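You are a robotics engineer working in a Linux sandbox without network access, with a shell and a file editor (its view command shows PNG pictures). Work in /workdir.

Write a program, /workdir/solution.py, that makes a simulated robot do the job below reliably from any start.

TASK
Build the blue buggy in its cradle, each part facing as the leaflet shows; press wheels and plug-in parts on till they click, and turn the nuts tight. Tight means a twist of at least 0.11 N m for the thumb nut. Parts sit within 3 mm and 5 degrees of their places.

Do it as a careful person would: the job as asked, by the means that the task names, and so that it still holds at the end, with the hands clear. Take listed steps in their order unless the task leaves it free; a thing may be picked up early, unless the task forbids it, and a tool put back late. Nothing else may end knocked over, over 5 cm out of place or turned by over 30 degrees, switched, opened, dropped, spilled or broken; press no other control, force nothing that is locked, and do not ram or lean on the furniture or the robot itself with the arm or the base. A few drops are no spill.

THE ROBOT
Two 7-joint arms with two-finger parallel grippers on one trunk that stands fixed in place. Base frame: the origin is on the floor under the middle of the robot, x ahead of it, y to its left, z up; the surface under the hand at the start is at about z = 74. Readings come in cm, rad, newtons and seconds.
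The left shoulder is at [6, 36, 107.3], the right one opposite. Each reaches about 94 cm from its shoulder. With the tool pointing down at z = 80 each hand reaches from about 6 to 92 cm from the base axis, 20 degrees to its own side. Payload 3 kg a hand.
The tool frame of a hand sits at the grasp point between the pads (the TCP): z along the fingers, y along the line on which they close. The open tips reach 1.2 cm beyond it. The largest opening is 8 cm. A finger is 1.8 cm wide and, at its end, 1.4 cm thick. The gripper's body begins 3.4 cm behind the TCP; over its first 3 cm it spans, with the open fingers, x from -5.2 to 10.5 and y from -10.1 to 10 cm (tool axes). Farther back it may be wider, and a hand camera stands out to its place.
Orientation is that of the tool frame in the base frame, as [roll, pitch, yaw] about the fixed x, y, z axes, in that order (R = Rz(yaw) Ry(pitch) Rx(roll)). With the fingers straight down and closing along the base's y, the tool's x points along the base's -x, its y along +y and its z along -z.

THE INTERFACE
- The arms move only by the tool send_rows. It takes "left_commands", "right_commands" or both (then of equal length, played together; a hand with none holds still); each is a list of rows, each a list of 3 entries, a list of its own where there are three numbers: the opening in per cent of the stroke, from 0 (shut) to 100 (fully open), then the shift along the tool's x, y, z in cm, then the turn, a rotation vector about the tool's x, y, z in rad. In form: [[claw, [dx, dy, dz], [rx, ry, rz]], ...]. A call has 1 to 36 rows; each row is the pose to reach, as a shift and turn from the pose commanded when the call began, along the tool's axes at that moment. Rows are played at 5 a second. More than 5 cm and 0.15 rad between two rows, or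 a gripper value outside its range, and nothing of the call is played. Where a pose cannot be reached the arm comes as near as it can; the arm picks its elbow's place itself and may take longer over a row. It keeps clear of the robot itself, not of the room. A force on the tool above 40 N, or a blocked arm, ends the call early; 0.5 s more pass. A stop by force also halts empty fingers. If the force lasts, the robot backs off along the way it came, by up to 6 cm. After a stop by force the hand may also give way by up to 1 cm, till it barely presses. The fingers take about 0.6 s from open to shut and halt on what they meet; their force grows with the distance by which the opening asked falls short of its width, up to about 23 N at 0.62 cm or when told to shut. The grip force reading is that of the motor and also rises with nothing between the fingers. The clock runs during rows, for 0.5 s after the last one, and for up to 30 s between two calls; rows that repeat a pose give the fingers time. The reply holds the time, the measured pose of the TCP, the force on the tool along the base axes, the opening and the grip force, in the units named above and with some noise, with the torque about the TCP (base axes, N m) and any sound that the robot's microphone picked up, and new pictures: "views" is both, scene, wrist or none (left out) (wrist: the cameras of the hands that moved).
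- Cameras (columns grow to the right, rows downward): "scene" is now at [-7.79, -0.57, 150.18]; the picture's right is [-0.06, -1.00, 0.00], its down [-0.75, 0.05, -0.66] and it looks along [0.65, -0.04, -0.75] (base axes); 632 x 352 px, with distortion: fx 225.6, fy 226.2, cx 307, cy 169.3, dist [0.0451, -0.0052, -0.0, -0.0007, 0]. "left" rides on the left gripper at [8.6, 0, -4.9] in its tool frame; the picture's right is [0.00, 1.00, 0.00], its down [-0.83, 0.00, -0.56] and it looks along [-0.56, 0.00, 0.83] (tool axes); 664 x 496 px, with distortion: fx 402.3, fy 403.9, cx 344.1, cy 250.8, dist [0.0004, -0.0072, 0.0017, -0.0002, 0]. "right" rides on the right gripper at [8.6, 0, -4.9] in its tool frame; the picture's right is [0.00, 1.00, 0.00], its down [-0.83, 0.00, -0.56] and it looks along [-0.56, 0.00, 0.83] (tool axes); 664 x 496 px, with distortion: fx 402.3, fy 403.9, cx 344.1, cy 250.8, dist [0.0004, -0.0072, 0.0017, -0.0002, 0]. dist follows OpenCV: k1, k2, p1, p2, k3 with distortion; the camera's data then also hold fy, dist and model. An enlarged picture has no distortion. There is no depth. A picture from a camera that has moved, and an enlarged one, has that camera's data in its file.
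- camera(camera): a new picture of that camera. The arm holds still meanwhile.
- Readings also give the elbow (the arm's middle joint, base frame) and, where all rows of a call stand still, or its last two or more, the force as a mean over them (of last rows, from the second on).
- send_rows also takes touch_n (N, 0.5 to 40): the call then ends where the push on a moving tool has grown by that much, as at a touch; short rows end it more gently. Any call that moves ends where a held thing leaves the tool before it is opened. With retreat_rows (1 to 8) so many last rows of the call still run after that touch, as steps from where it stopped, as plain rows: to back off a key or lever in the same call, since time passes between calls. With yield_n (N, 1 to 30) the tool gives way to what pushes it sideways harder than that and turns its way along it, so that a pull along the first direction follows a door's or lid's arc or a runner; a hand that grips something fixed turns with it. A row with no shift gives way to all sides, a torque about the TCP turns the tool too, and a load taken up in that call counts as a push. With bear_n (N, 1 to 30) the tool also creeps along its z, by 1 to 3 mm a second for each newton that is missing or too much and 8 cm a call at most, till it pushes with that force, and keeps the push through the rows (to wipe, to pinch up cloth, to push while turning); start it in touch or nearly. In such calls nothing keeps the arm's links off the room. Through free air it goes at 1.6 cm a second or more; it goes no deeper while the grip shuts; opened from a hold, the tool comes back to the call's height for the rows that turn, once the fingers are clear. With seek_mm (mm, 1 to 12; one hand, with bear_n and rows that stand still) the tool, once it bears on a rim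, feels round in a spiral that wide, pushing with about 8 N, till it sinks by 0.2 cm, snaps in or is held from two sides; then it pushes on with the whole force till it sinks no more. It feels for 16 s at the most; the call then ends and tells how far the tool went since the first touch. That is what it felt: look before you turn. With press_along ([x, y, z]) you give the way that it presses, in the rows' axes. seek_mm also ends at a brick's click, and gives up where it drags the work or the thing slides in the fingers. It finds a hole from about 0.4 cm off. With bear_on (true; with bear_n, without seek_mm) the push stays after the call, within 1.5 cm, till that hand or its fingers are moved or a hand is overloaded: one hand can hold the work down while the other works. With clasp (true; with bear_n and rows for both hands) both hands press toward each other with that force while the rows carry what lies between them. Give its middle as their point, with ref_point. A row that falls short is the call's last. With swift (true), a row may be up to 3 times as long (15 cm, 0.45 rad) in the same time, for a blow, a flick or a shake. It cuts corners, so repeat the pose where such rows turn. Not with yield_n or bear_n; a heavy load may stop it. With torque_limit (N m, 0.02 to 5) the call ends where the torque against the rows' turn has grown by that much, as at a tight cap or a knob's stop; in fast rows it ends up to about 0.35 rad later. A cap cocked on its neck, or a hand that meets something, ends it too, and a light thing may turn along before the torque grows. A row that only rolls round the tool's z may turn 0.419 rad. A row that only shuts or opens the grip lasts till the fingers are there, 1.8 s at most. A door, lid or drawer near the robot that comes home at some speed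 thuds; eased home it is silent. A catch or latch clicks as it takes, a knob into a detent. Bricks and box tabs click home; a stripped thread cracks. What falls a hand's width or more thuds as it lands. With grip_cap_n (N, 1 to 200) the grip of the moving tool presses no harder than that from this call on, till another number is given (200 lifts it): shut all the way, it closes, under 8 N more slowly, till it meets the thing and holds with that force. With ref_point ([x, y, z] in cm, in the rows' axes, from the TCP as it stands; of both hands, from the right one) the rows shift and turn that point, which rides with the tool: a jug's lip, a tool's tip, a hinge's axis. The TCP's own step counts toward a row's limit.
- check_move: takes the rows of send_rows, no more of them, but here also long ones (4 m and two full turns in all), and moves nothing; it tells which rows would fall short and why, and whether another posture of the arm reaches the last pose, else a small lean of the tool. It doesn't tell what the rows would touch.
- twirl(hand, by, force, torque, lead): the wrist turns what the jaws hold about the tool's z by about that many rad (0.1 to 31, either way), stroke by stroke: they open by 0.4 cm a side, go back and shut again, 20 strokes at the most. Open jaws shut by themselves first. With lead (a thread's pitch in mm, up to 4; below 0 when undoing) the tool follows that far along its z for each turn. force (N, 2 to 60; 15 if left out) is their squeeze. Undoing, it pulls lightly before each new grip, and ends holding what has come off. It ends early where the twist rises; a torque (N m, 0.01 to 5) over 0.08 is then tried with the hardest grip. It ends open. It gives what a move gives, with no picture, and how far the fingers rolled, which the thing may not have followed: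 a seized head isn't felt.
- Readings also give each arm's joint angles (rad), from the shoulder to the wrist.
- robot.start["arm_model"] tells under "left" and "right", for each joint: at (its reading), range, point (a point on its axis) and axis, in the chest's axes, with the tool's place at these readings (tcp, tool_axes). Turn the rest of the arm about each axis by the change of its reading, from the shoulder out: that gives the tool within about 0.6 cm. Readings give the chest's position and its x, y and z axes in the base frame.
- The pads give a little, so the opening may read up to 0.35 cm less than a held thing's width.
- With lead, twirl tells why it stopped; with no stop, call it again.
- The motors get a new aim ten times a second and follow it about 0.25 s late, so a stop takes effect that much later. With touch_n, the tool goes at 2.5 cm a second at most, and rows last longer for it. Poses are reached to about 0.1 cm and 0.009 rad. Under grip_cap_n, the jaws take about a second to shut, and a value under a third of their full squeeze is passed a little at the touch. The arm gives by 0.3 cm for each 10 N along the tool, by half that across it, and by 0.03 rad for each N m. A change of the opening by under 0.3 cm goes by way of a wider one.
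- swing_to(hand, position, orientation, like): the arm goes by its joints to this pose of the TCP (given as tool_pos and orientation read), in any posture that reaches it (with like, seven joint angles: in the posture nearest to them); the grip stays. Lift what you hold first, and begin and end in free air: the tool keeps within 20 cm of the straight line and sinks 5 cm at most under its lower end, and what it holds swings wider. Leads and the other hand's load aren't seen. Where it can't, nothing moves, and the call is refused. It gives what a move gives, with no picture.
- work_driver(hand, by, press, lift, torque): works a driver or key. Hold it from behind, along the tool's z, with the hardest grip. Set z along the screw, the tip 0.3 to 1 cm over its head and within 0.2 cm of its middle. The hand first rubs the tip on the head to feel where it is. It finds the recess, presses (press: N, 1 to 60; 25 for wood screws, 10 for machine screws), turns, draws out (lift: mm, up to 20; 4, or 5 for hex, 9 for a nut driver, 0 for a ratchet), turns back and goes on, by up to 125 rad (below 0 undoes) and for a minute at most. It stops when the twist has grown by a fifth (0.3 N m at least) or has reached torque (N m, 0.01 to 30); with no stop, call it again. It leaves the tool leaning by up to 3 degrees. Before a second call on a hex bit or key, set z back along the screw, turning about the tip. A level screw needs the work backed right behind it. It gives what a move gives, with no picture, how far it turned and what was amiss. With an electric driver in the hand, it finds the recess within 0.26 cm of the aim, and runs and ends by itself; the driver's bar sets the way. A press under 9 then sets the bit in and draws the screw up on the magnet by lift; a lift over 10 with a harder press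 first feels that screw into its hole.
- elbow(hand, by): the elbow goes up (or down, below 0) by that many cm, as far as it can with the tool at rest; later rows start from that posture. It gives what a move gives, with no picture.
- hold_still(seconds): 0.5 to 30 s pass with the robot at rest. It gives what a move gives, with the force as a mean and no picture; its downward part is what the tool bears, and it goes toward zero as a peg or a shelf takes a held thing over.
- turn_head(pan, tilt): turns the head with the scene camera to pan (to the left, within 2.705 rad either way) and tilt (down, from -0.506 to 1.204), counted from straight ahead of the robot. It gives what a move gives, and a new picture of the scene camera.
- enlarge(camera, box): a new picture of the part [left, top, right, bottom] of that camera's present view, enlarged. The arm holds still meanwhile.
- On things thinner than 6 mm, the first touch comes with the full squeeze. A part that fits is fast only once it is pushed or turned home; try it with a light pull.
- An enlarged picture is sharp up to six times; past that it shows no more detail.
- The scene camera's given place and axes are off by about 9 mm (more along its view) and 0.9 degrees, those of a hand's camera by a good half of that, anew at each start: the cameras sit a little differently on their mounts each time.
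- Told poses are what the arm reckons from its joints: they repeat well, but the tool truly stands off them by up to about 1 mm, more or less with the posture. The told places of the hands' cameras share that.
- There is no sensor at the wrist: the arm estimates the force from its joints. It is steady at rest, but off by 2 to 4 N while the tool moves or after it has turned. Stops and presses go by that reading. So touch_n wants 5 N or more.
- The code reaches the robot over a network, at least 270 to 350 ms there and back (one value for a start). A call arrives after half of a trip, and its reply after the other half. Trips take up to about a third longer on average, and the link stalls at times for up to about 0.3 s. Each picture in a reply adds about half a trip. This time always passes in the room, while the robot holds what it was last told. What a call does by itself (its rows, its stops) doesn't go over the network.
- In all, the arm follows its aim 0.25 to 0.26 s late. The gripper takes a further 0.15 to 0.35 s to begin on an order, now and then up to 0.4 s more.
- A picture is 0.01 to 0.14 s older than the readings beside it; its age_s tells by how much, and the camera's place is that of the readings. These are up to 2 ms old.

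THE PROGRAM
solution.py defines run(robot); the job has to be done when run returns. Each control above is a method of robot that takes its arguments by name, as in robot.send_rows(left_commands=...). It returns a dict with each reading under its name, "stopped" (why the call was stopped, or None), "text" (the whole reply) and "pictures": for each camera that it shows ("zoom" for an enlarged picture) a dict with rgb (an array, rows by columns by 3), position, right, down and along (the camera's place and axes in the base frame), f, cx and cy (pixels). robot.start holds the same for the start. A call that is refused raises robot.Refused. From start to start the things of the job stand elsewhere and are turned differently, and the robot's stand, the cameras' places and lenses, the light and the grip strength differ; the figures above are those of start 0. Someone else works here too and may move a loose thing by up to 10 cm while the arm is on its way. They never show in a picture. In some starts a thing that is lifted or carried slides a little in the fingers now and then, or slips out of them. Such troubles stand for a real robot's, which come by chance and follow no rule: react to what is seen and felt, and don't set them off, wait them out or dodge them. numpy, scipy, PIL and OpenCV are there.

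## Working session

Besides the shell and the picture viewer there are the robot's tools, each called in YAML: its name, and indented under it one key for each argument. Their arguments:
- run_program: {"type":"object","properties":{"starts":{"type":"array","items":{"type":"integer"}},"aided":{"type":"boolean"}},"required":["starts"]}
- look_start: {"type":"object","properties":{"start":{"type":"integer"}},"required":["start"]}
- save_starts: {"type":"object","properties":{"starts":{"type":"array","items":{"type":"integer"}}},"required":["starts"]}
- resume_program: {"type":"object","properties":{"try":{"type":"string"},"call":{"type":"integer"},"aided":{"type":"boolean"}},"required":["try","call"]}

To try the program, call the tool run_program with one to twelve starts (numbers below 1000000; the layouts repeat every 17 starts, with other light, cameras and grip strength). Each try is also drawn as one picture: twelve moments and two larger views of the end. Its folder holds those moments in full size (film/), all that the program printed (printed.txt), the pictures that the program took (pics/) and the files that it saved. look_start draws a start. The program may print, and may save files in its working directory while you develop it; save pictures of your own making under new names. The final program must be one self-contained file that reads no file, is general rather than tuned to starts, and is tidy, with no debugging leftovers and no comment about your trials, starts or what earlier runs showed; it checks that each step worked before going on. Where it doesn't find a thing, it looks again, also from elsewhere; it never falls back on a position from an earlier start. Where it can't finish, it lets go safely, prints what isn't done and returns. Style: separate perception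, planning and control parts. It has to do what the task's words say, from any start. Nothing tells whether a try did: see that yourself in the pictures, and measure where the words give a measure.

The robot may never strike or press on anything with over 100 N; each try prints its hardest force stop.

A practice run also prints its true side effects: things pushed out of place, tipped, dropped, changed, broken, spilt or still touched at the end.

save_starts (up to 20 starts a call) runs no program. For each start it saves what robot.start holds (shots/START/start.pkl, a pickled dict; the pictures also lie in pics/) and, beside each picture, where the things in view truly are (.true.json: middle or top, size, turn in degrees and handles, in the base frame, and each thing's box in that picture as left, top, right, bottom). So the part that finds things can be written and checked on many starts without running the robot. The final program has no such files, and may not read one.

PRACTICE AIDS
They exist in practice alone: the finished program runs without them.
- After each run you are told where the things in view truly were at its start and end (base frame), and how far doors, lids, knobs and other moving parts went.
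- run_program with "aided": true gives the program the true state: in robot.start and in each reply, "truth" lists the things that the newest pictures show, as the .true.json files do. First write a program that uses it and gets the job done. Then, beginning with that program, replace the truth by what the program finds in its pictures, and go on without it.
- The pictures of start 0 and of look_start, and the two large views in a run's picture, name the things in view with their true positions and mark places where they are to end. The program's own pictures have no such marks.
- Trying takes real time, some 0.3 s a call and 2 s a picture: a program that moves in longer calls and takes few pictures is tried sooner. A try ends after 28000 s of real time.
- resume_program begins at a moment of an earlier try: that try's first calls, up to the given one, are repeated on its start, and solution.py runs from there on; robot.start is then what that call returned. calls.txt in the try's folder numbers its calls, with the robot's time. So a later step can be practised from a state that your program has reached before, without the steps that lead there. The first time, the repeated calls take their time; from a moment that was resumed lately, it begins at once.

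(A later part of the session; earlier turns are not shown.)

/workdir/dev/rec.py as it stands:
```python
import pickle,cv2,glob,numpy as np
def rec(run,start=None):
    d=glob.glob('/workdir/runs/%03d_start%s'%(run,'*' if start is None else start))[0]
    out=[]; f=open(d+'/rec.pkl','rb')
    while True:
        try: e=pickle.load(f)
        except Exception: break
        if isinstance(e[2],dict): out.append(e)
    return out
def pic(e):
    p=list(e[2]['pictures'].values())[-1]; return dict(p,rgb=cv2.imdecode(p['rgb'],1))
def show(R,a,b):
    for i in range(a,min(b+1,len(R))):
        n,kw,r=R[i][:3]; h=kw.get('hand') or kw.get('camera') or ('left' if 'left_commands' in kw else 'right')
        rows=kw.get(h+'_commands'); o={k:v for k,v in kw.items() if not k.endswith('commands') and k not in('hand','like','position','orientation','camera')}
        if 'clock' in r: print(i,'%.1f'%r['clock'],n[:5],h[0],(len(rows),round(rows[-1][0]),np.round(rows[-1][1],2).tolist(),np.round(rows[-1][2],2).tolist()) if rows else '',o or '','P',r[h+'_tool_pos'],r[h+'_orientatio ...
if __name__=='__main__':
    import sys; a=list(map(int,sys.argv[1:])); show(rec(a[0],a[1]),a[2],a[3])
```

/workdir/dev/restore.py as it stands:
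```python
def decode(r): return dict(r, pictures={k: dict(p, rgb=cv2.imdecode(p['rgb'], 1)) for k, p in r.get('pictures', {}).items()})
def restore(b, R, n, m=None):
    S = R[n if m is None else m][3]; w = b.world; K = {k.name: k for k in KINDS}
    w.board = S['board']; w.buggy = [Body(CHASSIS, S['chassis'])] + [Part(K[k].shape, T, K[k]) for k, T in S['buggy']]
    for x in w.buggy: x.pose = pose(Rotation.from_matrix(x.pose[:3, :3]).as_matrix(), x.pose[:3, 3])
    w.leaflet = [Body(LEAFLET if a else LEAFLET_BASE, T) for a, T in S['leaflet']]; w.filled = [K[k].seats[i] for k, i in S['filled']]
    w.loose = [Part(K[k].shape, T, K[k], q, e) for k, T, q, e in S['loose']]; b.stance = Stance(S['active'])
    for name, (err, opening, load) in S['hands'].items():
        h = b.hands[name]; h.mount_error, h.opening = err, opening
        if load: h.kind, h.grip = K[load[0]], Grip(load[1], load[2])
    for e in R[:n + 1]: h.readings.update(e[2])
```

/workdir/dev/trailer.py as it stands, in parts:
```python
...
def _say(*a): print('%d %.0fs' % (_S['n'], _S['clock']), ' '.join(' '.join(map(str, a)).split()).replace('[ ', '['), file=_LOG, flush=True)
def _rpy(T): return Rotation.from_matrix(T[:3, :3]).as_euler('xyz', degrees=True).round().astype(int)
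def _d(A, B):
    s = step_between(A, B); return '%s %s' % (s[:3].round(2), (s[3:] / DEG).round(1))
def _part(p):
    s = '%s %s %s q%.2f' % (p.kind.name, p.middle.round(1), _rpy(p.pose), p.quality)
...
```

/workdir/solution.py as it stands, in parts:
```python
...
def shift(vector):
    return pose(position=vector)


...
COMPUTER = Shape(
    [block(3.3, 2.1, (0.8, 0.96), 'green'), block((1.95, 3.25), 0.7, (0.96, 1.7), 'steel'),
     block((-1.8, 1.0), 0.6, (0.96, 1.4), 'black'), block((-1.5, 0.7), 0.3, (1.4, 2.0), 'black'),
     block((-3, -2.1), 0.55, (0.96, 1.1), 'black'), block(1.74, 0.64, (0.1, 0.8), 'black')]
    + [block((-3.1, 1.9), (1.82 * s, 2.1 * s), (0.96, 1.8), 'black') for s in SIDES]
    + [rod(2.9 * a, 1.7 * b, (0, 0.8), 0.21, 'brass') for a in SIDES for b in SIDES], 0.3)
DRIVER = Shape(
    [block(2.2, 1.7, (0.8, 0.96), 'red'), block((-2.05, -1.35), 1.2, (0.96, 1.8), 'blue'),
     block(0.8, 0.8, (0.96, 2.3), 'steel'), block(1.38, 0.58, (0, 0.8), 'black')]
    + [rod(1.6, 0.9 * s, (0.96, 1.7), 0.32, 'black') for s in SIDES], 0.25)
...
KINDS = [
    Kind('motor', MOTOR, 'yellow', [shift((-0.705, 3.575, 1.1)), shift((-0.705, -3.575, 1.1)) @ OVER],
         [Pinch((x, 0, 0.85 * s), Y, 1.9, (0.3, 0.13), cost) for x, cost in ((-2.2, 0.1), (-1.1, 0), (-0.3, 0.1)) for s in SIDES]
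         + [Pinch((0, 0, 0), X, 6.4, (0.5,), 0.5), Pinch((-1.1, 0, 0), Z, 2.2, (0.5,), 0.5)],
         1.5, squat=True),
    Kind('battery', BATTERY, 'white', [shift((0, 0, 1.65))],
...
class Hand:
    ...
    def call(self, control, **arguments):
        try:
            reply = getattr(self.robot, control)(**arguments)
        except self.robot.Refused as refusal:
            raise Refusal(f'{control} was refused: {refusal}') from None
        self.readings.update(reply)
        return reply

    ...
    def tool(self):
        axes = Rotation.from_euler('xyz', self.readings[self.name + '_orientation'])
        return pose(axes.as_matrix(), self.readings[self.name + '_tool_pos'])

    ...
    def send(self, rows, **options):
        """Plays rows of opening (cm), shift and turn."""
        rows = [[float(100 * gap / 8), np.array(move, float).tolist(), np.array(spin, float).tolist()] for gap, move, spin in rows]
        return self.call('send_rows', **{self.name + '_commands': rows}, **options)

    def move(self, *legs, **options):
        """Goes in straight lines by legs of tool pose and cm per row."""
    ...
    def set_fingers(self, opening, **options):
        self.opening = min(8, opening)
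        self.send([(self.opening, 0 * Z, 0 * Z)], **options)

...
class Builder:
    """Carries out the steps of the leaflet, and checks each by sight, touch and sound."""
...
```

```bash
cd /workdir; python dev/lg.py 26 | cut -c1-140; tail -qn3 runs/026*/printed.txt
```

```text
== 36 L2
77 170s held [0.02 0.02 0.42] [0. 0.2 0.1] q [0.82 0.98] err [0.12 0.03 -0.04]
230 611s PLAN nut [36. 42.5 74.5] [0 0 -35] q0.92 | l lean0 w2.0 c3.3 | l lean0 w2.0 c0.3 [-5.8 -3.6] 0s
264 752s PLAN nut [25. 30.3 74.5] [-180 0 49] q1.08 | l lean11 w2.0 c4.6 | l lean11 w2.0 c0.6 SPOT 7s
271 775s TROUBLE the left hand fell 4.1 cm short (None)
272 778s TROUBLE swing_to was refused: it found no way there; nothing moved
272 778s TROUBLE swing_to was refused: it found no way there; nothing moved
275 785s swing_to stopped (left hand): the held thing left the tool F [-1.5, -1.2, -5.8]
275 785s TROUBLE the nut slipped from the fingers
291 819s forgot strip [29. 41.2 75.8] [-12 34 62] q0.85
294 826s confirm False nut [47.9 25.2 76.4] [180 0 -63] q1.03 err[-0.02 0.01 -0.05] [0.04 0.16 1.2 ] [177.3 -31.1 0. ] q [0.89 0.95]
294 826s TROUBLE the nut does not lie as it did
307 849s PLAN nut [47.9 25.2 76.4] [180 0 123] q1.06 | l lean0 w2.0 c0.8 | r lean0 w2.0 c0.5 [-5.8 3.6] HANDOVER 2s
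331 913s SEEK [-0.22 -0.2 -0.41] [0.7 -0.4 0. ]
371 1070s PLAN wheel [30.7 0.8 76.4] [0 0 -116] q1.00 | l lean11 w5.8 c0.5 | l lean11 w5.8 c0.3 SPOT 4s
379 1091s send_rows stopped in row 3 (left hand): the held thing left the tool F [0.2, -3.1, -4.1]
547 1490s END real 2578s cpu 184s
== 37 L3
146 303s SEEK [0.06 -0.12 -4.99] [-0.4 -0.2 -0.6]
305 860s PLAN strip [45.1 3.8 76.5] [0 0 -159] q0.86 | l lean45 w1.2 c2.5 | l lean45 w1.2 c1.6 SPOT 7s
310 879s confirm False strip [44.5 1.5 76.5] [0 0 178] q0.86 [-0.55 -2.26 0. ] [-0. 0. -23.2] q [-0.12 0.29]
310 879s TROUBLE the strip does not lie as it did
318 894s forgot strip [44.5 1.5 76.5] [0 0 178] q0.00
385 1037s PLAN sensor [47.7 -39.7 74.7] [-175 90 95] q1.00 | r lean0 w4.4 c1.3 | r lean0 w4.4 c0.7 SPOT 5s
402 1078s PLAN sensor [49.4 -20.6 76.5] [179 90 179] q0.93 | l lean45 w4.4 c2.5 | r lean23 w1.5 c1.3 [-5.7 0. ] HANDOVER 2s
461 1206s END real 2083s cpu 114s
== 44 L10
66 145s PLAN battery [58.1 49.5 75.1] [-90 0 9] q1.02 | l lean23 w3.3 c0.6 | r lean11 w2.4 c0.4 [0. 0.] HANDOVER 1s
165 343s seated spacer [-0.12 -0.01 0.46] [-0.2 -0.7 -0.1] q0.97
374 1018s confirm False driver [57.4 -25.4 75.5] [-177 47 54] q0.86 err[2.43 4.08 0.41] [-1.33 1.54 2.42] [112.2 118.3 -70. ] q [-0.16 0.06]
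374 1018s TROUBLE the driver does not lie as it did
382 1033s forgot driver [57.4 -25.4 75.5] [-177 47 54] q0.00 err[2.43 4.08 0.41]
401 1071s PLAN sensor [41.1 -26.5 74.8] [163 90 89] q0.90 | r lean23 w4.4 c1.8 | r lean68 w4.4 c2.9 SPOT 2s
410 1093s held [0.07 0.01 -0.05] [-0.1 -3.4 0.1] q [0.78 0.95]
467 1210s END real 2042s cpu 106s
== 45 L11
107 222s held [-0.3 0.03 -0.02] [0.1 7.5 0. ] q [0.69 0.84] err [0.31 -0.15 -0.14]
111 238s SEEK [0.26 -0.28 -4.1 ] [2.2 2.8 -0. ]
156 318s send_rows stopped in row 6 (right hand): the held thing left the tool F [-0.6, 0.5, -0.7]
156 318s TROUBLE the right hand fell 1.1 cm short row 6
337 973s PLAN wheel [30.1 4.4 76.5] [0 0 61] q1.08 | l lean56 w5.8 c3.8 | l lean34 w5.8 c1.8 [-2.81 4.9 ] 2s
383 1076s send_rows None heard: pop F [1.0, 0.0, 0.5]
416 1144s seated strip [-0.01 -0.05 -0.05] [0.3 -0.6 0.3] q0.60
434 1182s END real 2062s cpu 93s
== 46 L12
330 970s examine computer [40.6 -39.7 76.2] [16 -15 42] q0.88 err[-0.06 -0.04 -0.13] 2 moved 0.30 0.03
390 1093s seated strip [-0. -0.04 -0.09] [1.9 -0.3 0.3] q0.55
391 1096s PLAN strip [39. 3.2 76.5] [0 0 -13] q0.93 | l lean0 w1.2 c0.1 | l lean0 w1.2 c0.0 SPOT 2s
401 1114s held [-0. -0.02 -0.16] [-0.1 -2.7 -0.3] q [0.74 0.8 ]
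425 1168s END real 2087s cpu 90s
== 47 L13
36 94s TROUBLE the motor slipped from the fingers
71 160s held [-0.19 0.06 0.09] [0.5 -5.3 -0.2] q [0.61 0.72] err [0.24 0.05 0. ]
277 764s PLAN nut [26. 19. 74.5] [0 0 -146] q0.92 | r lean11 w2.0 c1.4 | r lean11 w2.0 c0.3 SPOT 2s
307 828s SEEK [0.05 -0.49 -0.2 ] [0.2 -0.2 0. ]
345 984s PLAN wheel [28.1 -35.5 76.4] [0 0 86] q1.08 | r lean34 w5.8 c3.9 | r lean56 w5.8 c2.0 [-2.81 -4.9 ] 1s
353 1004s TROUBLE swing_to was refused: it found no way there; nothing moved
366 1032s confirm False computer [43.1 -47.6 77.7] [-91 -43 168] q1.02 err[10.41 2.58 2.71] [1.39 0.54 3.88] [27.6 -102.8 93.5] q [-0.22 0.1
366 1032s TROUBLE the computer does not lie as it did
374 1048s forgot computer [43.1 -47.6 77.7] [-91 -43 168] q0.00 err[10.41 2.58 2.71]
407 1113s PLAN sensor [50.7 -48.1 74.8] [173 90 91] q0.94 | r lean11 w4.4 c1.6 | l lean45 w1.5 c1.9 [-5.7 0. ] HANDOVER 2s
422 1149s TROUBLE the sensor slipped from the fingers
424 1154s TROUBLE the sensor slipped from the fingers
425 1155s TROUBLE the sensor slipped from the fingers
426 1156s TROUBLE the sensor slipped from the fingers
427 1157s TROUBLE the sensor slipped from the fingers
434 1165s END real 2060s cpu 92s
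== 50 L16
128 271s PLAN spacer [31.1 36.8 74.5] [0 90 136] q0.99 | l lean30 w1.2 c2.3 | l lean30 w1.2 c1.4 SPOT 38s
146 333s PLAN spacer [50.4 22.9 76.3] [0 -90 166] q1.04 | l lean22 w1.2 c1.9 | l lean68 w1.2 c3.2 [-5.8 3.6] 5s
159 376s SEEK [-0.1 -0.13 -5.12] [-0.4 -0.7 0.9]
286 840s held [0.24 -0.01 -0.2 ] [-0. 0.1 0. ] q [0.87 0.98] err [-0.04 0.02 0.01]
316 971s examine wheel [29.7 -16.1 74.6] [0 0 -144] q1.10 err[0.01 0.09 -0.09] 2 moved 1.86 0.43
380 1110s held [0.06 0.04 -0.22] [0.4 -0.2 0.2] q [0.88 0.91] err [-0.1 0.09 -0.06]
380 1110s TROUBLE the driver has slid too far in the fingers
441 1233s confirm True strip [51.9 46.5 74.6] [-1 0 -109] q0.75 [0.11 -0.09 0.01] [-0. -0. 0.8] q [0.46 0.56]
454 1261s PLAN strip [66.4 30.2 74.5] [-90 0 -93] q1.05 | l lean22 w5.6 c2.8 | l lean1 w5.6 c1.6 SPOT 11s
458 1279s confirm False strip [66. 29.8 75.4] [141 -1 -88] q1.05 [0.88 -0.39 1.55] [0.7 129.5 1. ] q [0.02 0.38]
458 1279s TROUBLE the strip does not lie as it did
466 1299s forgot strip [66. 29.8 75.4] [141 -1 -88] q0.00
470 1308s PLAN strip [71.8 31.8 74.5] [-90 0 -93] q0.92 | l lean23 w5.6 c2.9 | l lean23 w5.6 c1.8 SPOT 12s
487 1354s PLAN strip [52.1 24.2 76.3] [90 0 -123] q1.04 | l lean22 w5.6 c2.5 | r lean0 w1.2 c0.0 SPOT HANDOVER 10s
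531 1462s END real 2347s cpu 181s
== 55 L4
51 121s confirm False motor [34.3 -14. 76.8] [0 0 78] q0.98 err[-0.31 4.68 -0.1 ] [-1.69 -2.41 -0. ] [-139.9 -113.2 -0. ] q [-0.07 0.51]
51 121s TROUBLE the motor does not lie as it did
59 138s forgot motor [34.3 -14. 76.8] [0 0 78] q0.00 err[-0.31 4.68 -0.1 ]
181 370s SEEK [0.23 -0.14 -0.38] [0.6 0.2 -0.1]
212 500s held [0.15 0.01 -0.23] [-0. -0.4 0. ] q [0.94 1.02] err [-0.04 0.09 0.1 ]
237 620s PLAN nut [28.2 30.3 76.3] [0 0 161] q0.96 | l lean34 w2.0 c1.6 | l lean34 w2.0 c1.0 SPOT 7s
289 802s PLAN nut [28.6 33.9 76.3] [0 0 -141] q1.05 | l lean34 w2.0 c1.6 | l lean34 w2.0 c1.1 SPOT 3s
419 1152s held [0.14 0.06 -0.23] [-0.1 1.8 0.3] q [0.82 0.89]
442 1199s seated strip [0.02 -0.05 -0.08] [0.9 0.2 0.2] q0.57
459 1233s END real 2117s cpu 105s
== 57 L6
30 47s stock: missing ['wheel'] chassis [48.03 5.97 78.42]
48 109s confirm False motor [39.8 20.7 76.8] [0 0 -86] q0.89 err[3.01 4.18 -0.12] [-2.41 1.86 -0. ] [-0. -0. -87.3] q [0.29 0.48]
48 109s TROUBLE the motor does not lie as it did
56 125s forgot motor [39.8 20.7 76.8] [0 0 -86] q0.00 err[3.01 4.18 -0.12]
56 125s stock: missing ['wheel'] chassis [47.93 5.99 78.41]
105 210s confirm False spacer [32.5 6.7 77.2] [19 41 -121] q0.84 err[0.47 0.25 1.33] [0.55 0.28 1.41] [-150.7 -38.2 -60.1] q [0.59 0.71]
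105 210s TROUBLE the spacer does not lie as it did
112 223s forgot spacer [32.5 6.7 77.2] [19 41 -121] q0.00 err[0.47 0.25 1.33]
275 724s PLAN nut [70.5 31.3 74.4] [0 0 -87] q0.88 | l lean11 w2.0 c0.9 | l lean11 w2.0 c0.3 SPOT 4s
336 910s examine wheel [40.6 -15. 76.4] [0 0 92] q0.89 err[0.14 -0.02 -0.06] 2 moved 1.40 0.04
438 1116s PLAN strip [38.7 9.1 76.5] [0 0 97] q0.88 | l lean56 w5.6 c3.7 | l lean56 w5.6 c2.3 [0. 4.2] 1s
441 1122s TROUBLE the fingers have no room at the strip
453 1151s PLAN strip [38.8 9.1 76.5] [0 0 -83] q0.97 | l lean45 w1.2 c3.1 | l lean23 w1.2 c1.5 SPOT 10s
470 1192s examine strip [52.5 24.2 76.5] [0 0 -180] q0.95 2 moved 0.76 0.39
486 1223s END real 2178s cpu 122s
== 68 L0
69 156s held [-0.02 -0.01 -0.24] [0. -1.6 -0.3] q [0.86 0.95] err [-0.09 0.07 0.08]
94 203s confirm True spacer [62.4 35. 77.8] [0 0 129] q0.83 err[-0.12 0.06 0.14] [-0.11 -0.02 0.31] [0.4 -1. 0. ] q [0.74 0.9 ]
113 240s swing_to stopped (left hand): the held thing left the tool F [0.1, 1.0, -2.4]
113 240s TROUBLE the spacer slipped from the fingers
214 516s confirm False nut [58.5 25.1 76.6] [2 37 108] q0.85 err[-0.53 -8.44 0.16] [0.43 0.46 0.37] [-22.8 -32.5 -76.6] q [0.12 0.44]
214 516s TROUBLE the nut does not lie as it did
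222 532s forgot nut [58.5 25.1 76.6] [2 37 108] q0.00 err[-0.53 -8.44 0.16]
262 679s TROUBLE the nut slipped from the fingers
435 1172s PLAN strip [69.1 3.1 76.5] [0 0 4] q0.88 | l lean0 w1.2 c1.5 | l lean0 w1.2 c0.8 SPOT 5s
472 1253s END real 2100s cpu 109s
solution.py:1960: UserWarning: Gimbal lock detected. Setting third angle to zero since it is not possible to uniquely determine all angles.
  giver = self.travel(give)
The buggy is built.
The buggy is built.
The buggy is built.
The buggy is built.
The buggy is built.
Stopped: the sensor slipped from the fingers.
Stopped: the sensor slipped from the fingers.
Not fitted: 1 x sensor, 2 x strip.
solution.py:1960: UserWarning: Gimbal lock detected. Setting third angle to zero since it is not possible to uniquely determine all angles.
  giver = self.travel(give)
The buggy is built.
The buggy is built.
The buggy is built.
The buggy is built.
```

```bash
cd /workdir; awk '$1>=362 && $1<=402' runs/026_start45/log.txt | cut -c1-170; python dev/rec.py 26 45 378 386 | cut -c1-220; grep -c pop runs/02*/log.txt | grep -v ':0'; grep -h heard runs/026*/log.txt | sed 's/.*heard/heard/;s/ F .*//' | sort | uniq -c
```

```text
363 1032s held [0.06 0.04 -0.07] [-0.1 0.1 -0. ] q [0.74 0.76] err [0.08 0.02 -0.01]
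363 1032s buggy 0.77 [0.05 0.1 0.09] [0. 0. -1.6] True
365 1035s held [0.01 0.03 0.01] [-0.1 -0. -0.1] q [0.79 0.79] err [0.02 0.07 -0.01]
365 1035s buggy 0.78 [0.07 0.11 0.12] [0. 0.1 -1.6] True
366 1040s send_rows None heard: snap F [-1.3, -2.3, 9.0]
366 1040s push True [0.03 0. -0.05] [-0. -0.2 -0.1] dF [-0.4 -2.9 9.4]
369 1044s buggy 0.77 [0.03 0.11 0.11] [-0. 0. -1.5] True
369 1044s seated computer [0.05 -0.01 -0.02] [0.2 -0.1 -0.1] q0.90
369 1044s PLAN driver [32. -3.5 76.9] [0 0 -91] q0.90 | l lean23 w4.4 c2.0 | l lean23 w4.4 c2.0 [0.6 0. ] 1s
374 1055s confirm True driver [32.2 -3.4 76.9] [0 0 -91] q0.90 err[0.07 -0.01 0.03] [0.16 0.05 0.02] [-0.1 0. 0. ] q [0.99 0.99]
376 1062s gap 4.28 45.1
379 1066s held [0.03 0.02 -0.01] [-0.4 -0.1 0. ] q [0.88 0.89] err [0.08 0.09 0.04]
379 1066s buggy 0.71 [0.14 0.16 0.14] [-0. 0. -1.5] True
381 1068s held [0.02 -0.03 -0.01] [-0.1 0. -0. ] q [0.83 0.83] err [0.02 0.07 0.07]
381 1068s buggy 0.70 [0.12 0.15 0.15] [-0. 0. -1.5] True
382 1074s send_rows stopped in row 17 (left hand): TOUCH heard: snap F [1.0, 0.1, 0.7]
382 1074s push True [0.01 -0.02 0.01] [-0.4 0.1 0.2] dF [1. 1.1 -0.5]
383 1076s send_rows None heard: pop F [1.0, 0.0, 0.5]
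385 1078s buggy 0.74 [0.12 0.2 0.12] [-0.1 0. -1.3] True
385 1078s seated driver [0.02 -0.05 -0.05] [0.1 -0.8 0.2] q0.98
385 1078s PLAN sensor [51.1 -26.9 77.2] [0 0 45] q0.89 | r lean0 w4.4 c0.1 | r lean0 w4.4 c0.0 [-5.7 0. ] 0s
389 1087s confirm True sensor [51.2 -26.8 77.2] [0 0 45] q0.89 [0.04 0.09 0.02] [0. -0. 0.3] q [1.03 1.03]
391 1093s gap 4.31 44.8
394 1097s held [-0.03 0.09 -0.05] [-0. 0.3 0. ] q [0.91 0.91]
394 1097s buggy 0.75 [0.03 0.14 0.08] [-0. 0.1 -1.4] True
396 1100s held [-0. -0.02 -0.02] [-0.2 -0.2 -0.1] q [0.8 0.8]
396 1100s buggy 0.70 [0.05 0.13 0.12] [-0. 0.1 -1.3] True
397 1106s send_rows stopped in row 16 (right hand): TOUCH heard: snap F [1.4, -0.1, 1.2]
397 1106s push True [0.03 0.03 -0.05] [0. -0.2 -0.1] dF [4.6 -1.1 1.6]
400 1110s buggy 0.75 [0.02 0.1 0.1 ] [-0.1 0.1 -1.3] True
400 1110s seated sensor [-0.02 0.03 0.01] [0.5 0.1 0. ] q0.95
400 1110s PLAN strip [45.9 40.3 74.8] [0 0 -179] q0.77 | l lean11 w5.6 c0.5 | l lean11 w5.6 c1.0 [0. -4.2] 1s
378 1066.1 swing l   P [43.66, 1.34, 89.67] [3.14, -0.393, 1.546] F [0.2, -0.2, 2.4] T 0.05 g 4.28 45.1 
380 1068.5 send_ l (3, 0, [-0.74, 0.08, 1.84], [0.01, 0.0, 0.0])  P [43.74, 1.3, 87.68] [-3.133, -0.392, 1.541] F [0.0, -1.0, 1.2] T 0.21 g 4.28 45.4 
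382 1074.1 send_ l (17, 0, [-0.6, 0.03, 1.55], [0.0, 0.0, -0.0]) {'touch_n': 11} P [43.76, 1.31, 86.48] [-3.131, -0.387, 1.548] F [1.0, 0.1, 0.7] T -0.04 g 4.28 45.2 stopped in row 17 (left hand): the force on the tool c
383 1076.0 send_ l (1, 66, [0.0, 0.0, 0.0], [0.0, 0.0, 0.0])  P [43.76, 1.3, 86.47] [-3.133, -0.396, 1.548] F [1.0, 0.0, 0.5] T -0.13 g 5.27 0.1 
384 1078.1 send_ l (6, 66, [1.93, -0.0, -4.61], [-0.0, 0.0, 0.0])  P [43.83, 1.37, 91.46] [-3.133, -0.396, 1.548] F [0.0, -0.7, 0.9] T -0.18 g 5.27 0.1 
386 1082.5 swing l   P [30.95, 47.04, 117.97] [-3.142, 0.001, 3.14] F [1.0, -5.7, 2.6] T 0.07 g 5.27 0.1 
runs/020_start18/log.txt:1
runs/020_start19/log.txt:1
runs/021_start39/log.txt:1
runs/026_start36/log.txt:1
runs/026_start45/log.txt:1
runs/026_start46/log.txt:1
runs/026_start47/log.txt:1
      1 heard: pop
     64 heard: snap
      3 heard: snap, pop
```

```bash
cd /workdir; for f in $(grep -l pop runs/02*/log.txt); do echo $f; grep -A3 -B0 pop $f | grep -v buggy | cut -c1-150; done; echo; grep -h -A3 'snap' runs/026*/log.txt | grep -v "buggy\|^--" | awk '/snap/{a=($0~/TOUCH/?"T":"-") ($0~/pop/?"POP":""); f=$0; sub(/.* F /,"",f)} /push/{p=$0; sub(/.*True /,"",p)} /seated/{print $4,a,p,$5,$6,$7}' | sort | cut -c1-130
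```

```text
runs/020_start18/log.txt
311 635s send_rows None heard: snap, pop F [-1.2, 1.9, 9.5]
311 635s push True [0.05 -0.06 -0.03] [0.1 -0. -0.3] dF [2.9 0.5 11.3]
314 639s seated driver [0. -0.01 0.07] [0.2 -0.5 -0.1] q0.96
runs/020_start19/log.txt
335 695s send_rows None heard: snap, pop F [-2.1, -2.4, 8.8]
335 695s push True [0.02 0.06 -0.02] [0. 0.2 -0.3] dF [-2.9 -2.6 9.3]
338 700s seated driver [0.05 0. 0.08] [0.1 0.3 -0.4] q0.95
runs/021_start39/log.txt
476 1610s send_rows stopped in row 17 (right hand): TOUCH heard: snap, pop F [-1.3, 0.0, 0.3]
476 1610s push True [-0.01 -0. -0. ] [0.2 -0.3 -0. ] dF [3.4 0.2 -3.2]
479 1613s seated driver [-0.03 0.03 0.06] [-0.2 -0.1 0.2] q0.63
runs/026_start36/log.txt
442 1234s send_rows stopped in row 17 (right hand): TOUCH heard: snap, pop F [0.4, -1.2, 1.6]
442 1234s push True [0.03 0.01 0.03] [0. -0.2 -0. ] dF [0.3 -1.9 1.4]
445 1238s seated driver [0.08 0.02 0.08] [-0.1 0.1 0.1] q0.92
runs/026_start45/log.txt
383 1076s send_rows None heard: pop F [1.0, 0.0, 0.5]
385 1078s seated driver [0.02 -0.05 -0.05] [0.1 -0.8 0.2] q0.98
385 1078s PLAN sensor [51.1 -26.9 77.2] [0 0 45] q0.89 | r lean0 w4.4 c0.1 | r lean0 w4.4 c0.0 [-5.7 0. ] 0s
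runs/026_start46/log.txt
355 1022s send_rows None heard: snap, pop F [-0.2, -3.1, 7.8]
355 1022s push True [0.04 -0.01 0.01] [-0.4 0. -0.1] dF [-0.4 -4.6 7.5]
358 1026s seated driver [-0. -0.02 0.02] [0.1 -0.4 -0.3] q0.97
runs/026_start47/log.txt
399 1098s send_rows stopped in row 16 (right hand): TOUCH heard: snap, pop F [0.4, -0.8, 1.6]
399 1098s push True [0.05 -0.01 -0.05] [0.1 0. -0.3] dF [1.5 -0.9 0.6]
402 1102s seated driver [0.03 0.02 0. ] [0.3 -0.1 0.1] q1.00

computer - [0.02 -0.02 -0.05] [-0.1 -0.1 -0. ] dF [-2. -1.5 7.6] [0.03 -0.02 -0.03]
computer - [0.02 0.06 -0.05] [-0.1 0.1 0.2] dF [-12.4 -8.9 9.5] [0.01 0.04 -0.04]
computer - [0.03 0. -0.05] [-0. -0.2 -0.1] dF [-0.4 -2.9 9.4] [0.05 -0.01 -0.02]
computer T [-0.03 0.02 -0.01] [0.1 0.1 0.1] dF [4.6 -4.5 5.8] [-0.01 0.02 -0.06]
computer T [0. 0.03 -0. ] [0.1 0. 0.1] dF [-0.9 6.9 -1.6] [-0.04 -0.01 -0.06]
computer T [0.03 0.04 -0. ] [0.3 0.1 0.2] dF [-1.3 -0.6 0.6] [0.01 0.05 0.
computer T [0.04 -0.01 -0.03] [-0. -0.1 0.3] dF [1.8 -0.7 2.8] [0.05 -0. -0.03]
computer T [0.04 0.02 -0.03] [-0.2 -0. -0.3] dF [3.6 2.6 5.1] [0.01 -0.01 -0.01]
computer T [0.04 0.05 -0.03] [-0. 0. 0.2] dF [-2.5 -0.5 3.9] [0.07 0.05 -0.02]
computer T [0.07 -0. -0.07] [-0.2 -0.1 0.2] dF [-0.9 0.2 -1. ] [0.05 0.02 -0.02]
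driver - [-0.01 0.02 -0.05] [0.1 0.2 0. ] dF [-3.5 -3.7 11.3] [0. -0.01 0.05]
driver - [0.08 0.02 -0.03] [-0.1 -0.3 0.1] dF [4.4 0. 7.4] [0.03 0.01 0.
driver - [0.14 0.03 -0.04] [-0.1 0. -0.2] dF [2.4 0.3 9.1] [0.04 0.03 0.03]
driver -POP [0.04 -0.01 0.01] [-0.4 0. -0.1] dF [-0.4 -4.6 7.5] [-0. -0.02 0.02]
driver T [0. 0.01 0. ] [-0.1 -0.1 0.1] dF [2.6 2. -0.3] [0. 0.01 0.01]
driver T [0.01 0.04 0.06] [-0.1 0.1 -0.1] dF [0. -3.3 -1.7] [0.01 0.02 0.02]
driver T [0.06 -0.02 -0.01] [-0.3 -0.2 -0. ] dF [2.1 -6.8 2.3] [0.04 -0. -0.06]
driver TPOP [0.03 0.01 0.03] [0. -0.2 -0. ] dF [0.3 -1.9 1.4] [0.08 0.02 0.08]
driver TPOP [0.05 -0.01 -0.05] [0.1 0. -0.3] dF [1.5 -0.9 0.6] [0.03 0.02 0.
sensor - [0.01 0.05 -0.04] [0.1 -0.1 -0.3] dF [-0.1 1.9 6. ] [-0.01 0.04 0.01]
sensor - [0.02 -0.01 -0.05] [-0.2 -0.1 0.3] dF [2.6 -8.6 14.1] [0.02 -0. -0.03]
sensor - [0.04 -0. -0.05] [-0.1 0. 0.3] dF [0.5 -1.1 9.5] [-0.01 0.04 0.01]
sensor - [0.04 0.01 -0.07] [-0. -0.2 0. ] dF [-1. -2.6 9.1] [-0.03 0.01 0.
sensor T [-0.01 -0.02 -0.02] [0.1 -0.1 -0.3] dF [1.1 -0.8 0. ] [-0.03 -0.02 0.
sensor T [-0.01 0.01 -0.04] [0.1 -0.3 0. ] dF [-1.8 -5.2 7.6] [0.02 0. 0.01]
sensor T [-0.01 0.01 0. ] [0.1 0.2 0.3] dF [-1.6 3. 0.1] [-0.02 0.02 -0.06]
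sensor T [-0.06 -0.02 0.02] [-0.6 -0. -0.1] dF [0. -0.5 2.7] [-0.01 -0.06 -0.
sensor T [0.03 0.03 -0.05] [0. -0.2 -0.1] dF [4.6 -1.1 1.6] [-0.02 0.03 0.01]
strip - [-0. -0.05 -0.13] [0.1 -0.1 0.2] dF [-3.3 4.6 5.6] [0.01 -0.03 -0.09]
strip - [-0. -0.05 -0.14] [0.1 -0. 0.1] dF [-3.2 0.6 8. ] [0.01 0. -0.08]
strip - [-0. -0.1 -0.23] [0.4 0.1 0.1] dF [-5.6 -1.7 3.3] [-0.01 -0.05 -0.11]
strip - [-0. -0.15 -0.16] [0.1 0.2 -0.1] dF [-0.8 -8.9 12.1] [-0.01 -0.05 -0.05]
strip - [-0.01 0. -0.14] [-0.1 0.1 -0.4] dF [0.6 -0.2 13.8] [0.01 -0.02 -0.12]
strip - [-0.02 -0.12 -0.15] [0.2 0.1 0. ] dF [0.8 -3.2 5. ] [-0.02 -0.06 -0.1
strip - [-0.02 -0.18 -0.14] [-0.1 -0. -0.2] dF [2.5 2.9 0. ] [-0. -0.05 -0.07]
strip - [-0.03 -0.09 -0.19] [-0. -0.1 0. ] dF [-1.2 -0.7 8. ] [0.02 -0.05 -0.08]
strip - [-0.04 0. -0.11] [-0.3 0.1 0.3] dF [-3.7 -2.9 8.9] [0. 0.04 -0.08]
strip - [0. -0.1 -0.11] [0. -0.1 -0.5] dF [3.9 -6.2 13.8] [0.02 -0.05 -0.08]
strip - [0.01 -0.07 -0.15] [0.3 0.1 -0. ] dF [-1.7 4.2 3.6] [0.01 -0.05 -0.06]
strip - [0.01 -0.08 -0.25] [0.1 0.2 0. ] dF [0.8 -3.8 5.5] [0.02 -0.04 -0.11]
strip - [0.01 -0.13 -0.13] [-0.3 0.1 -0.2] dF [0.1 -2.4 10.1] [0.01 -0.06 -0.11]
strip - [0.01 0.04 -0.21] [-0.2 -0.1 0.1] dF [1.5 6.1 1.6] [0.03 0.04 -0.12]
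strip - [0.01 0.06 -0.14] [0. 0.2 -0.3] dF [-1.8 -2.2 8.4] [-0.01 0.05 -0.11]
strip - [0.01 0.07 -0.04] [-0.2 -0.1 -0.1] dF [-4. -5.2 13.7] [-0.01 0.07 -0.1
strip - [0.02 -0.14 -0.13] [-0.2 0.1 -0. ] dF [1.1 -8.2 9.8] [-0. -0.04 -0.09]
strip T [0.01 0.04 -0.1 ] [0. -0.1 -0.2] dF [-1. 1.3 2.1] [0.01 0.05 -0.07]
wheel - [-0. 0.01 0.01] [-0.2 -0.1 -0.3] dF [0.9 -9.2 -5.5] [-0.01 0.02 0.02]
wheel - [-0. 0.04 0.02] [-0.1 0. 0.1] dF [2.3 -9.5 1. ] [0.02 -0.01 -0.01]
wheel - [-0.01 -0.12 0.04] [0.2 -0. 0.1] dF [-8.3 5.3 -6.8] [0.04 -0.03 -0.02]
wheel - [-0.01 0.16 -0.03] [-0.1 0.1 -0.3] dF [-3. -8.8 0.5] [0.04 0.01 -0.
wheel - [-0.03 -0.11 -0.01] [0.2 0.1 0.3] dF [-5.4 12.2 4.9] [0.04 0.01 0.01]
wheel - [-0.04 -0.2 -0.01] [0. -0.1 0.4] dF [-1.9 6.6 7.8] [0.03 -0.01 -0.02]
wheel - [-0.04 0.05 0.02] [-0.4 -0.1 -0.4] dF [4.2 -9.4 1.6] [0.01 0.01 -0.02]
wheel - [-0.06 -0.09 0.04] [0.1 0. 0.4] dF [1.4 5.1 6.4] [0.06 0.01 -0.01]
wheel - [-0.06 -0.17 -0.03] [0. -0. 0.4] dF [-0.5 7.4 -0.6] [0.04 -0.04 -0.02]
wheel - [-0.07 -0.16 0.01] [0. 0. 0.4] dF [-3.9 10.1 2.5] [0.03 -0.04 -0.02]
wheel - [-0.07 -0.17 0.04] [-0.1 0.1 0.5] dF [0.1 8.7 5. ] [0.03 0.01 0.02]
wheel - [-0.08 0. 0.09] [-0.4 -0.2 -0.1] dF [-3.6 -6.4 3.1] [-0.06 -0. 0.09]
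wheel - [-0.08 0.1 0.04] [-0.4 0. -0.1] dF [7.6 -7.2 -0.4] [-0.03 -0.01 -0.01]
wheel - [-0.11 -0.15 0.08] [0.4 0.1 0.5] dF [-3.8 8.9 -5.3] [0.01 0.02 0.04]
wheel - [-0.13 -0.23 0.07] [0.4 -0. 0.4] dF [-2.9 11.8 -7.3] [0.06 -0.02 0.03]
wheel - [0. 0.13 -0.02] [-0.2 0.2 -0.2] dF [-1.4 -10.7 -5.4] [0.02 -0.02 0.01]
wheel - [0.01 0.09 -0. ] [-0.2 0. 0.1] dF [-4. -6.1 2.8] [0.04 0.04 0.01]
wheel - [0.03 0.14 0.08] [-0.4 -0. -0.1] dF [0.6 -7.7 5. ] [-0.01 0.02 0.02]
wheel T [0. 0.08 -0.03] [-0.3 0. -0.1] dF [0.2 -3.8 -6.5] [-0. 0.05 -0.03]
wheel T [0.02 -0.06 -0.05] [-0. 0. -0.] dF [-7.1 10.7 -4.9] [0.04 -0.01 -0.04]
```

```bash
cd /workdir; for d in runs/020* runs/021* runs/026*; do awk -v d=$d '/PLAN driver/{p=$0; sub(/.*\| /,"",p); on=1} /PLAN sensor/{on=0} on&&/ gap /{g=$4" "$5} on&&/heard/{h=$0; sub(/.*heard/,"",h); print d,p,g,h}' $d/log.txt; done | cut -c6-120; sed -n '352,357p' runs/026_start46/calls.txt | cut -c1-150; python - <<'EOF'
import sys; sys.path.insert(0,'/workdir/dev')
from rec import rec,show
R=rec(26,46); print(R[355][2]['text'][-300:]); print([k for k in R[355][2] if not k.startswith(('left','right'))]); show(R,353,356); print(R[358][2]['truth'][-1])
EOF
```

```text
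020_start18 l lean0 w1.6 c0.0 [0.6 0. ] 0s 1.51 40.5 : snap, pop F [-1.2, 1.9, 9.5]
020_start19 r lean11 w1.6 c0.2 [0.6 0. ] 0s 1.52 40.1 : snap, pop F [-2.1, -2.4, 8.8]
020_start24 r lean23 w1.6 c0.4 [0.6 0. ] HANDOVER 1s 1.54 30.6 : snap F [-0.5, 0.3, 2.6]
020_start25 r lean11 w1.6 c0.2 [0.6 0. ] 0s 1.52 32.8 : snap F [-1.4, -1.9, 8.9]
020_start49 r lean11 w1.6 c0.2 [0.6 0. ] 0s 1.55 22.9 : snap F [-0.2, 0.5, -0.9]
020_start49 r lean11 w1.6 c0.2 [0.6 0. ] 0s 1.55 22.9 : snap stopped in row 8 (right hand): it sank and bears again
021_start26 r lean0 w1.6 c0.0 SPOT 14s 5.7 38.3 : snap F [-0.3, -5.8, -2.2]
021_start26 r lean0 w1.6 c0.0 SPOT 14s 5.65 37.6 : snap F [-2.8, 5.5, -1.3]
021_start26 r lean0 w1.6 c0.0 SPOT 14s 4.12 38.0 : snap F [-4.4, -2.6, 8.3]
021_start26 r lean0 w1.6 c0.1 [0.6 0. ] 0s 1.51 38.2 : snap F [3.1, 0.6, 8.2]
021_start31 l lean11 w1.6 c0.1 [0.6 0. ] 0s 1.52 37.8 : snap F [1.2, 0.7, 1.5]
021_start39 r lean11 w1.6 c0.1 [0.6 0. ] 0s 1.54 36.0 : snap, pop F [-1.3, 0.0, 0.3]
026_start36 r lean11 w1.6 c0.2 [0.6 0. ] 0s 1.52 36.8 : snap, pop F [0.4, -1.2, 1.6]
026_start37 r lean0 w4.4 c0.7 [0.6 0. ] 1s 4.29 23.5 : snap F [0.9, 0.6, 1.1]
026_start44 r lean0 w1.6 c0.1 [0.6 0. ] 0s 1.55 23.3 : snap F [1.0, -1.2, 8.6]
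026_start45 l lean23 w4.4 c2.0 [0.6 0. ] 1s 4.28 45.1 : snap F [1.0, 0.1, 0.7]
026_start45 l lean23 w4.4 c2.0 [0.6 0. ] 1s 4.28 45.1 : pop F [1.0, 0.0, 0.5]
026_start46 r lean0 w1.6 c0.0 [0.6 0. ] 0s 1.52 37.8 : snap, pop F [-0.2, -3.1, 7.8]
026_start47 r lean0 w1.6 c0.0 [0.6 0. ] 0s 1.52 41.2 : snap, pop F [0.4, -0.8, 1.6]
026_start50 r lean0 w1.6 c0.2 [0.6 0. ] 0s 1.51 38.2 : snap F [-0.4, -1.3, -0.3]
026_start55 r lean22 w1.6 c0.4 [0.6 0. ] 1s 1.52 33.8 : snap F [0.5, -1.6, 1.0]
026_start57 r lean11 w1.6 c0.1 [0.6 0. ] 0s 1.55 19.5 : snap F [-0.1, -2.4, 8.9]
026_start68 r lean11 w1.6 c0.2 [0.6 0. ] 0s 1.56 26.0 : snap F [-1.8, -1.8, 7.3]
352 1014.5 s camera
353 1016.9 s send_rows
354 1017.3 s camera
355 1022.3 s send_rows
356 1024.2 s send_rows
357 1026.2 s send_rows
 0.37, 0.014, 2.14, -0.014, 0.632, 0.634]
right_elbow: [22.0, -25.41, 133.81]
right joints allow a turn about the tool's z of: [2.094, -4.887]
chest position: [-0.01, 0.01, 107.29]
chest axes: [[1.0, 0.0, 0.0002], [0.0, 1.0, 0.0], [-0.0002, 0.0, 1.0]]
head pan, tilt: [-0.002, 0.885]
heard: snap, pop
['stopped', 'text', 'clock', 'chest position', 'chest axes', 'head pan, tilt', 'heard', 'truth', 'pictures']
353 1016.9 send_ r (4, 0, [0.05, -0.09, 2.06], [-0.0, -0.0, 0.01])  P [53.52, -4.06, 88.14] [3.135, 0.002, 3.11] F [0.2, 1.5, 0.3] T 0.11 g 1.52 37.9 
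355 1022.3 send_ r (17, 0, [0.08, 0.02, 1.64], [0.0, -0.0, -0.0]) {'touch_n': 11} P [53.49, -4.04, 86.96] [-3.139, 0.002, 3.11] F [-0.2, -3.1, 7.8] T 0.05 g 1.52 38.1 
356 1024.2 send_ r (1, 31, [0.0, 0.0, 0.0], [0.0, 0.0, 0.0])  P [53.49, -4.04, 86.95] [-3.138, 0.002, 3.11] F [0.0, -0.9, 0.1] T 0.04 g 2.55 0.0 
{'name': 'driver board', 'centre': [53.5, -4.0, 85.6], 'size': [3.4, 4.4, 2.3], 'yaw': -92.0, 'tilt': 0, 'foot_top_z': [84.5, 86.8]}
```

```bash
cd /workdir; cat > dev/resume_head.py <<'EOF'

import sys; sys.path.insert(0,'/workdir/dev')
from rec import rec
K={k.name:k for k in KINDS}
exec(open('/workdir/dev/restore.py').read())
def resumed(robot,run,k,n,m=None):
    global find_chassis
    R=rec(run,k); live=robot.start; robot.start=decode(R[0][2]); find_chassis=lambda v:R[1][3]['chassis']; b=Builder(robot); restore(b,R,n,m)
    b.hands['left'].readings.update(live); return b,R[n+1][1]
EOF
cat > /tmp/x.py <<'EOF'
def _run(robot):
    b,kw=resumed(robot,26,46,354,355); h=b.hands['right']; top=h.tool
    def tr():
        r=h.call('camera',camera='right'); return [(t['name'][:3],t['centre'][2],t['foot_top_z']) for t in r['truth'] if 'board' in t['name'] and 'grey' not in t['name']]
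    def note(n,r): _say(n,r.get('heard'),h.tool[:3,3],h.force,h.readings['right_grasp_force'])
    def pull():
        low=h.tool
        for z in 0.3,0.45,0.6,0.8,1.0,1.3:
            note('  pull',h.move((shift(z*Z)@low,0.08)))
        _say(tr()); h.move((top,0.5))
    note('push',h.call('send_rows',**kw)); _say(tr()); pull()
    for cap in 200,200,15,15,25:
        h.set_fingers(0,grip_cap_n=cap); h.move((top,0.5))
        note('push %d'%cap,h.call('send_rows',**kw)); pull()
EOF
cat src/*.py dev/trailer.py dev/resume_head.py /tmp/x.py > solution.py; python -m py_compile solution.py
```

```text
(no output)
```

resume_program:
  try: "026_start46"
  call: 354
  aided: true

```text
start 46: the program ran to its end; ended at 1125 s after 65 calls; force stops 0; side effects: rv driver is still touched; picture: runs/027_start46/film.png
truly, at the start (base frame, cm): drive motor middle [46.6, 9.4, 76.9], turned 5.0 degrees; drive motor middle [46.6, -17.3, 76.9], turned 175.0 degrees; buggy battery middle [70.4, 35.0, 75.6], turned -165.0 degrees; deck spacer middle [38.6, 23.3, 77.7], turned -162.0 degrees; deck spacer middle [36.0, 8.1, 75.9], turned 147.0 degrees; deck spacer middle [38.6, 13.8, 77.7], turned -76.0 degrees; deck spacer middle [64.6, -9.2, 77.7], turned 18.0 degrees; upper deck middle [60.0, -19.0, 77.4], turned -90.0 degrees; drive wheel middle [46.4, 34.3, 74.7], turned -40.0 degrees; drive wheel middle [65.6, -39.8, 75.4], turned -108.0 degrees; thumb nut middle [51.7, 27.7, 76.4], turned -65.0 degrees; thumb nut middle [59.2, 33.7, 74.6], turned -64.0 degrees; thumb nut middle [40.5, -1.6, 76.4], turned -15.0 degrees; thumb nut middle [66.0, -5.8, 76.4], turned 100.0 degrees; computer board middle [40.7, -39.4, 76.3], turned -42.0 degrees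; driver board middle [60.1, -28.7, 76.9], turned -70.0 degrees
truly, at the end (base frame, cm): drive motor middle [52.4, 0.2, 79.5], turned 80.0 degrees; buggy battery middle [52.9, -3.9, 80.0], turned -91.0 degrees; deck spacer middle [47.1, -7.4, 80.3], turned -112.0 degrees; deck spacer middle [47.3, -0.2, 80.3], turned -71.0 degrees; upper deck middle [53.0, -3.9, 82.2], turned -92.0 degrees; drive wheel middle [50.3, 1.7, 79.5], turned 178.0 degrees; drive wheel middle [50.1, -9.4, 79.5], turned 178.0 degrees; thumb nut middle [58.8, -0.5, 83.2], turned -122.0 degrees; thumb nut middle [47.1, -7.4, 83.2], turned -116.0 degrees; thumb nut middle [47.2, -0.2, 83.2], turned 20.0 degrees; thumb nut middle [58.7, -7.7, 83.2], turned -56.0 degrees; computer board middle [54.0, -4.1, 85.3], turned -92.0 degrees; driver board middle [53.6, -4.1, 86.8], turned -92.0 degrees; range finder middle [69.1, -30.2, 77.2], turned -47.0 degrees; light bar middle [39.1, 3.2, 76.6], turned -103.0 degrees; light bar middle [63.7, 17.4, 76.6], turned 168.0 degrees
```

```bash
cd /workdir; grep -v send_rows runs/027*/log.txt | cut -c1-150
```

```text
1 1022s push snap, pop [53.47 -4.03 86.95] [0.9 -2.3 8.8] 38.2
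2 1022s [('com', 84.1, [83.1, 85.2]), ('dri', 85.6, [84.5, 86.8])]
3 1024s pull None [53.46 -4.01 86.95] [2.4 -0.3 3.2] 38.9
4 1026s pull None [53.48 -4.03 87.21] [0.8 -0.9 -3.7] 38.0
5 1028s pull None [53.47 -4.04 87.55] [-0.3 -1.3 -2.4] 38.3
6 1030s pull None [53.48 -4.03 87.84] [-0.3 -1.1 -1.2] 38.3
7 1031s pull None [53.46 -4.04 87.91] [0.4 -1.4 -2.1] 37.4
8 1033s pull None [53.47 -4.03 88.24] [0.1 -0.1 -1. ] 37.6
9 1033s [('com', 85.4, [84.4, 86.5]), ('dri', 86.9, [85.8, 88.1])]
13 1041s push 200 None [53.52 -4.05 86.96] [-1. -2.1 9.8] 38.0
14 1042s pull None [53.51 -4.08 86.97] [0.7 0.4 3. ] 38.4
15 1044s pull None [53.47 -4.06 87.23] [0.9 0.1 -1.2] 37.8
16 1046s pull None [53.49 -4.06 87.54] [1.1 1.5 -1.4] 37.9
17 1048s pull None [53.52 -4.02 87.78] [0.8 0.6 -1.5] 37.9
18 1049s pull None [53.52 -4.03 87.97] [0.2 0.3 -2.4] 38.2
19 1051s pull None [53.51 -4.16 88.27] [0. 0.7 -1.9] 38.0
20 1051s [('com', 85.4, [84.4, 86.5]), ('dri', 87.0, [85.8, 88.1])]
24 1060s push 200 None [53.49 -4.01 86.98] [1.4 0.5 1.8] 38.1
25 1061s pull None [53.5 -4.03 87.21] [2. 0.3 0.7] 38.1
26 1063s pull None [53.46 -4.04 87.45] [2.5 -0.6 -0.4] 37.9
27 1064s pull None [53.49 -4.02 87.54] [1.7 -0.7 -0.9] 38.3
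28 1066s pull None [53.49 -4. 87.82] [0.8 0.7 0. ] 38.1
29 1067s pull None [53.44 -4.04 88.02] [0.1 0. -0.1] 38.1
30 1069s pull None [53.51 -4. 88.21] [0. -0.7 0.2] 37.5
31 1069s [('com', 85.4, [84.3, 86.5]), ('dri', 86.9, [85.7, 88.1])]
35 1078s push 15 None [53.52 -4.02 86.96] [0.8 -0.3 0.4] 16.0
36 1080s pull None [53.5 -4.03 87.2 ] [0.4 -0.8 -1.1] 16.3
37 1081s pull None [53.49 -4.01 87.45] [-0.2 0.1 -1.9] 16.5
38 1082s pull None [53.49 -4.01 87.54] [0.5 -0.2 -1.6] 16.3
39 1084s pull None [53.54 -4. 87.76] [0.8 0.6 -2.4] 16.9
40 1085s pull None [53.53 -4.02 87.95] [1.2 2.3 -2.2] 16.8
41 1087s pull None [53.53 -4.02 88.3 ] [0.8 0.1 -3. ] 16.9
42 1087s [('com', 85.5, [84.4, 86.5]), ('dri', 87.0, [85.8, 88.2])]
46 1095s push 15 None [53.54 -4.04 86.97] [-1.1 0. 0.2] 16.3
47 1097s pull None [53.51 -4.02 87.21] [-0.6 0.5 -1.2] 16.2
48 1099s pull None [53.52 -4.03 87.4 ] [-1.2 0.9 -2.6] 16.1
49 1100s pull None [53.49 -4.13 87.58] [-1.1 0.8 -1.8] 17.1
50 1102s pull None [53.58 -4.05 87.79] [-0.4 0.4 -1.1] 16.7
51 1103s pull None [53.58 -4.04 87.94] [-0.9 0.6 -0.9] 16.4
52 1105s pull None [53.59 -4.04 88.37] [-0.4 0.1 -1.7] 16.1
53 1105s [('com', 85.5, [84.4, 86.6]), ('dri', 87.0, [85.9, 88.2])]
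57 1114s push 25 None [53.5 -4.02 86.95] [-0.4 -0.5 8.4] 22.4
58 1115s pull None [53.5 -4.02 86.95] [-0.4 0.3 3.4] 22.3
59 1117s pull None [53.51 -4.03 87.27] [1.1 1.1 -1.1] 23.2
60 1119s pull None [53.43 -4.05 87.56] [1.8 1.7 -1.7] 22.4
61 1120s pull None [53.57 -4.05 87.77] [1.8 0.2 -1.3] 22.7
62 1122s pull None [53.46 -3.94 87.98] [0.7 0.2 -0.6] 21.5
63 1124s pull None [53.46 -4.05 88.25] [1.1 1.4 -0.1] 22.6
64 1124s [('com', 85.4, [84.4, 86.5]), ('dri', 86.9, [85.8, 88.1])]
65 1125s END real 1612s cpu 2s
```

```bash
cd /workdir
cat > /tmp/x.py <<'EOF'
def _run(robot):
    b,kw=resumed(robot,26,46,354,355); h=b.hands['right']; top=h.tool
    def tr():
        r=h.call('camera',camera='right'); return [(t['name'][:3],t['centre'][2]) for t in r['truth'] if 'board' in t['name'] and 'grey' not in t['name'] or 'upper' in t['name']]
    def note(n,r): _say(n,r.get('heard'),h.tool[:3,3],h.force,h.gap,h.readings['right_grasp_force'])
    def pull(zs=(0.5,0.8,1.2)):
        low=h.tool
        for z in zs:
            note('  pull',h.move((shift(z*Z)@low,0.08)))
        _say(tr())
    note('push',h.call('send_rows',**kw)); home=h.tool
    for z in 0.3,0.3: note('harder',h.send([(0,z*Z*k/4,0*Z) for k in range(1,5)]+[(0,z*Z,0*Z)]*5))
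    h.send([(0,-0.9*Z,0*Z)]); pull()
    h.move((shift(7*Z)@top,1)); h.call('hold_still',seconds=2); h.move((top,1)); h.move((top,1))
    note('again',h.call('send_rows',**kw)); pull(); h.move((top,1)); note('again',h.call('send_rows',**kw))
    h.set_fingers(5.2); h.call('hold_still',seconds=2)
    h.move((shift(-1.7*Z)@home,0.3)); h.move((shift(-1.7*Z)@home,0.3)); h.set_fingers(0,grip_cap_n=20); c=h.tool
    note('comp',h.move((shift(-0.45*Z)@c,0.08))); pull((1.0,1.5,3))
    note('comp',h.move((shift(0.8*Z)@c,0.3),(shift(-0.5*Z)@c,0.08))); pull()
EOF
cat src/*.py dev/trailer.py dev/resume_head.py /tmp/x.py > solution.py; python -m py_compile solution.py
```

```text
(no output)
```

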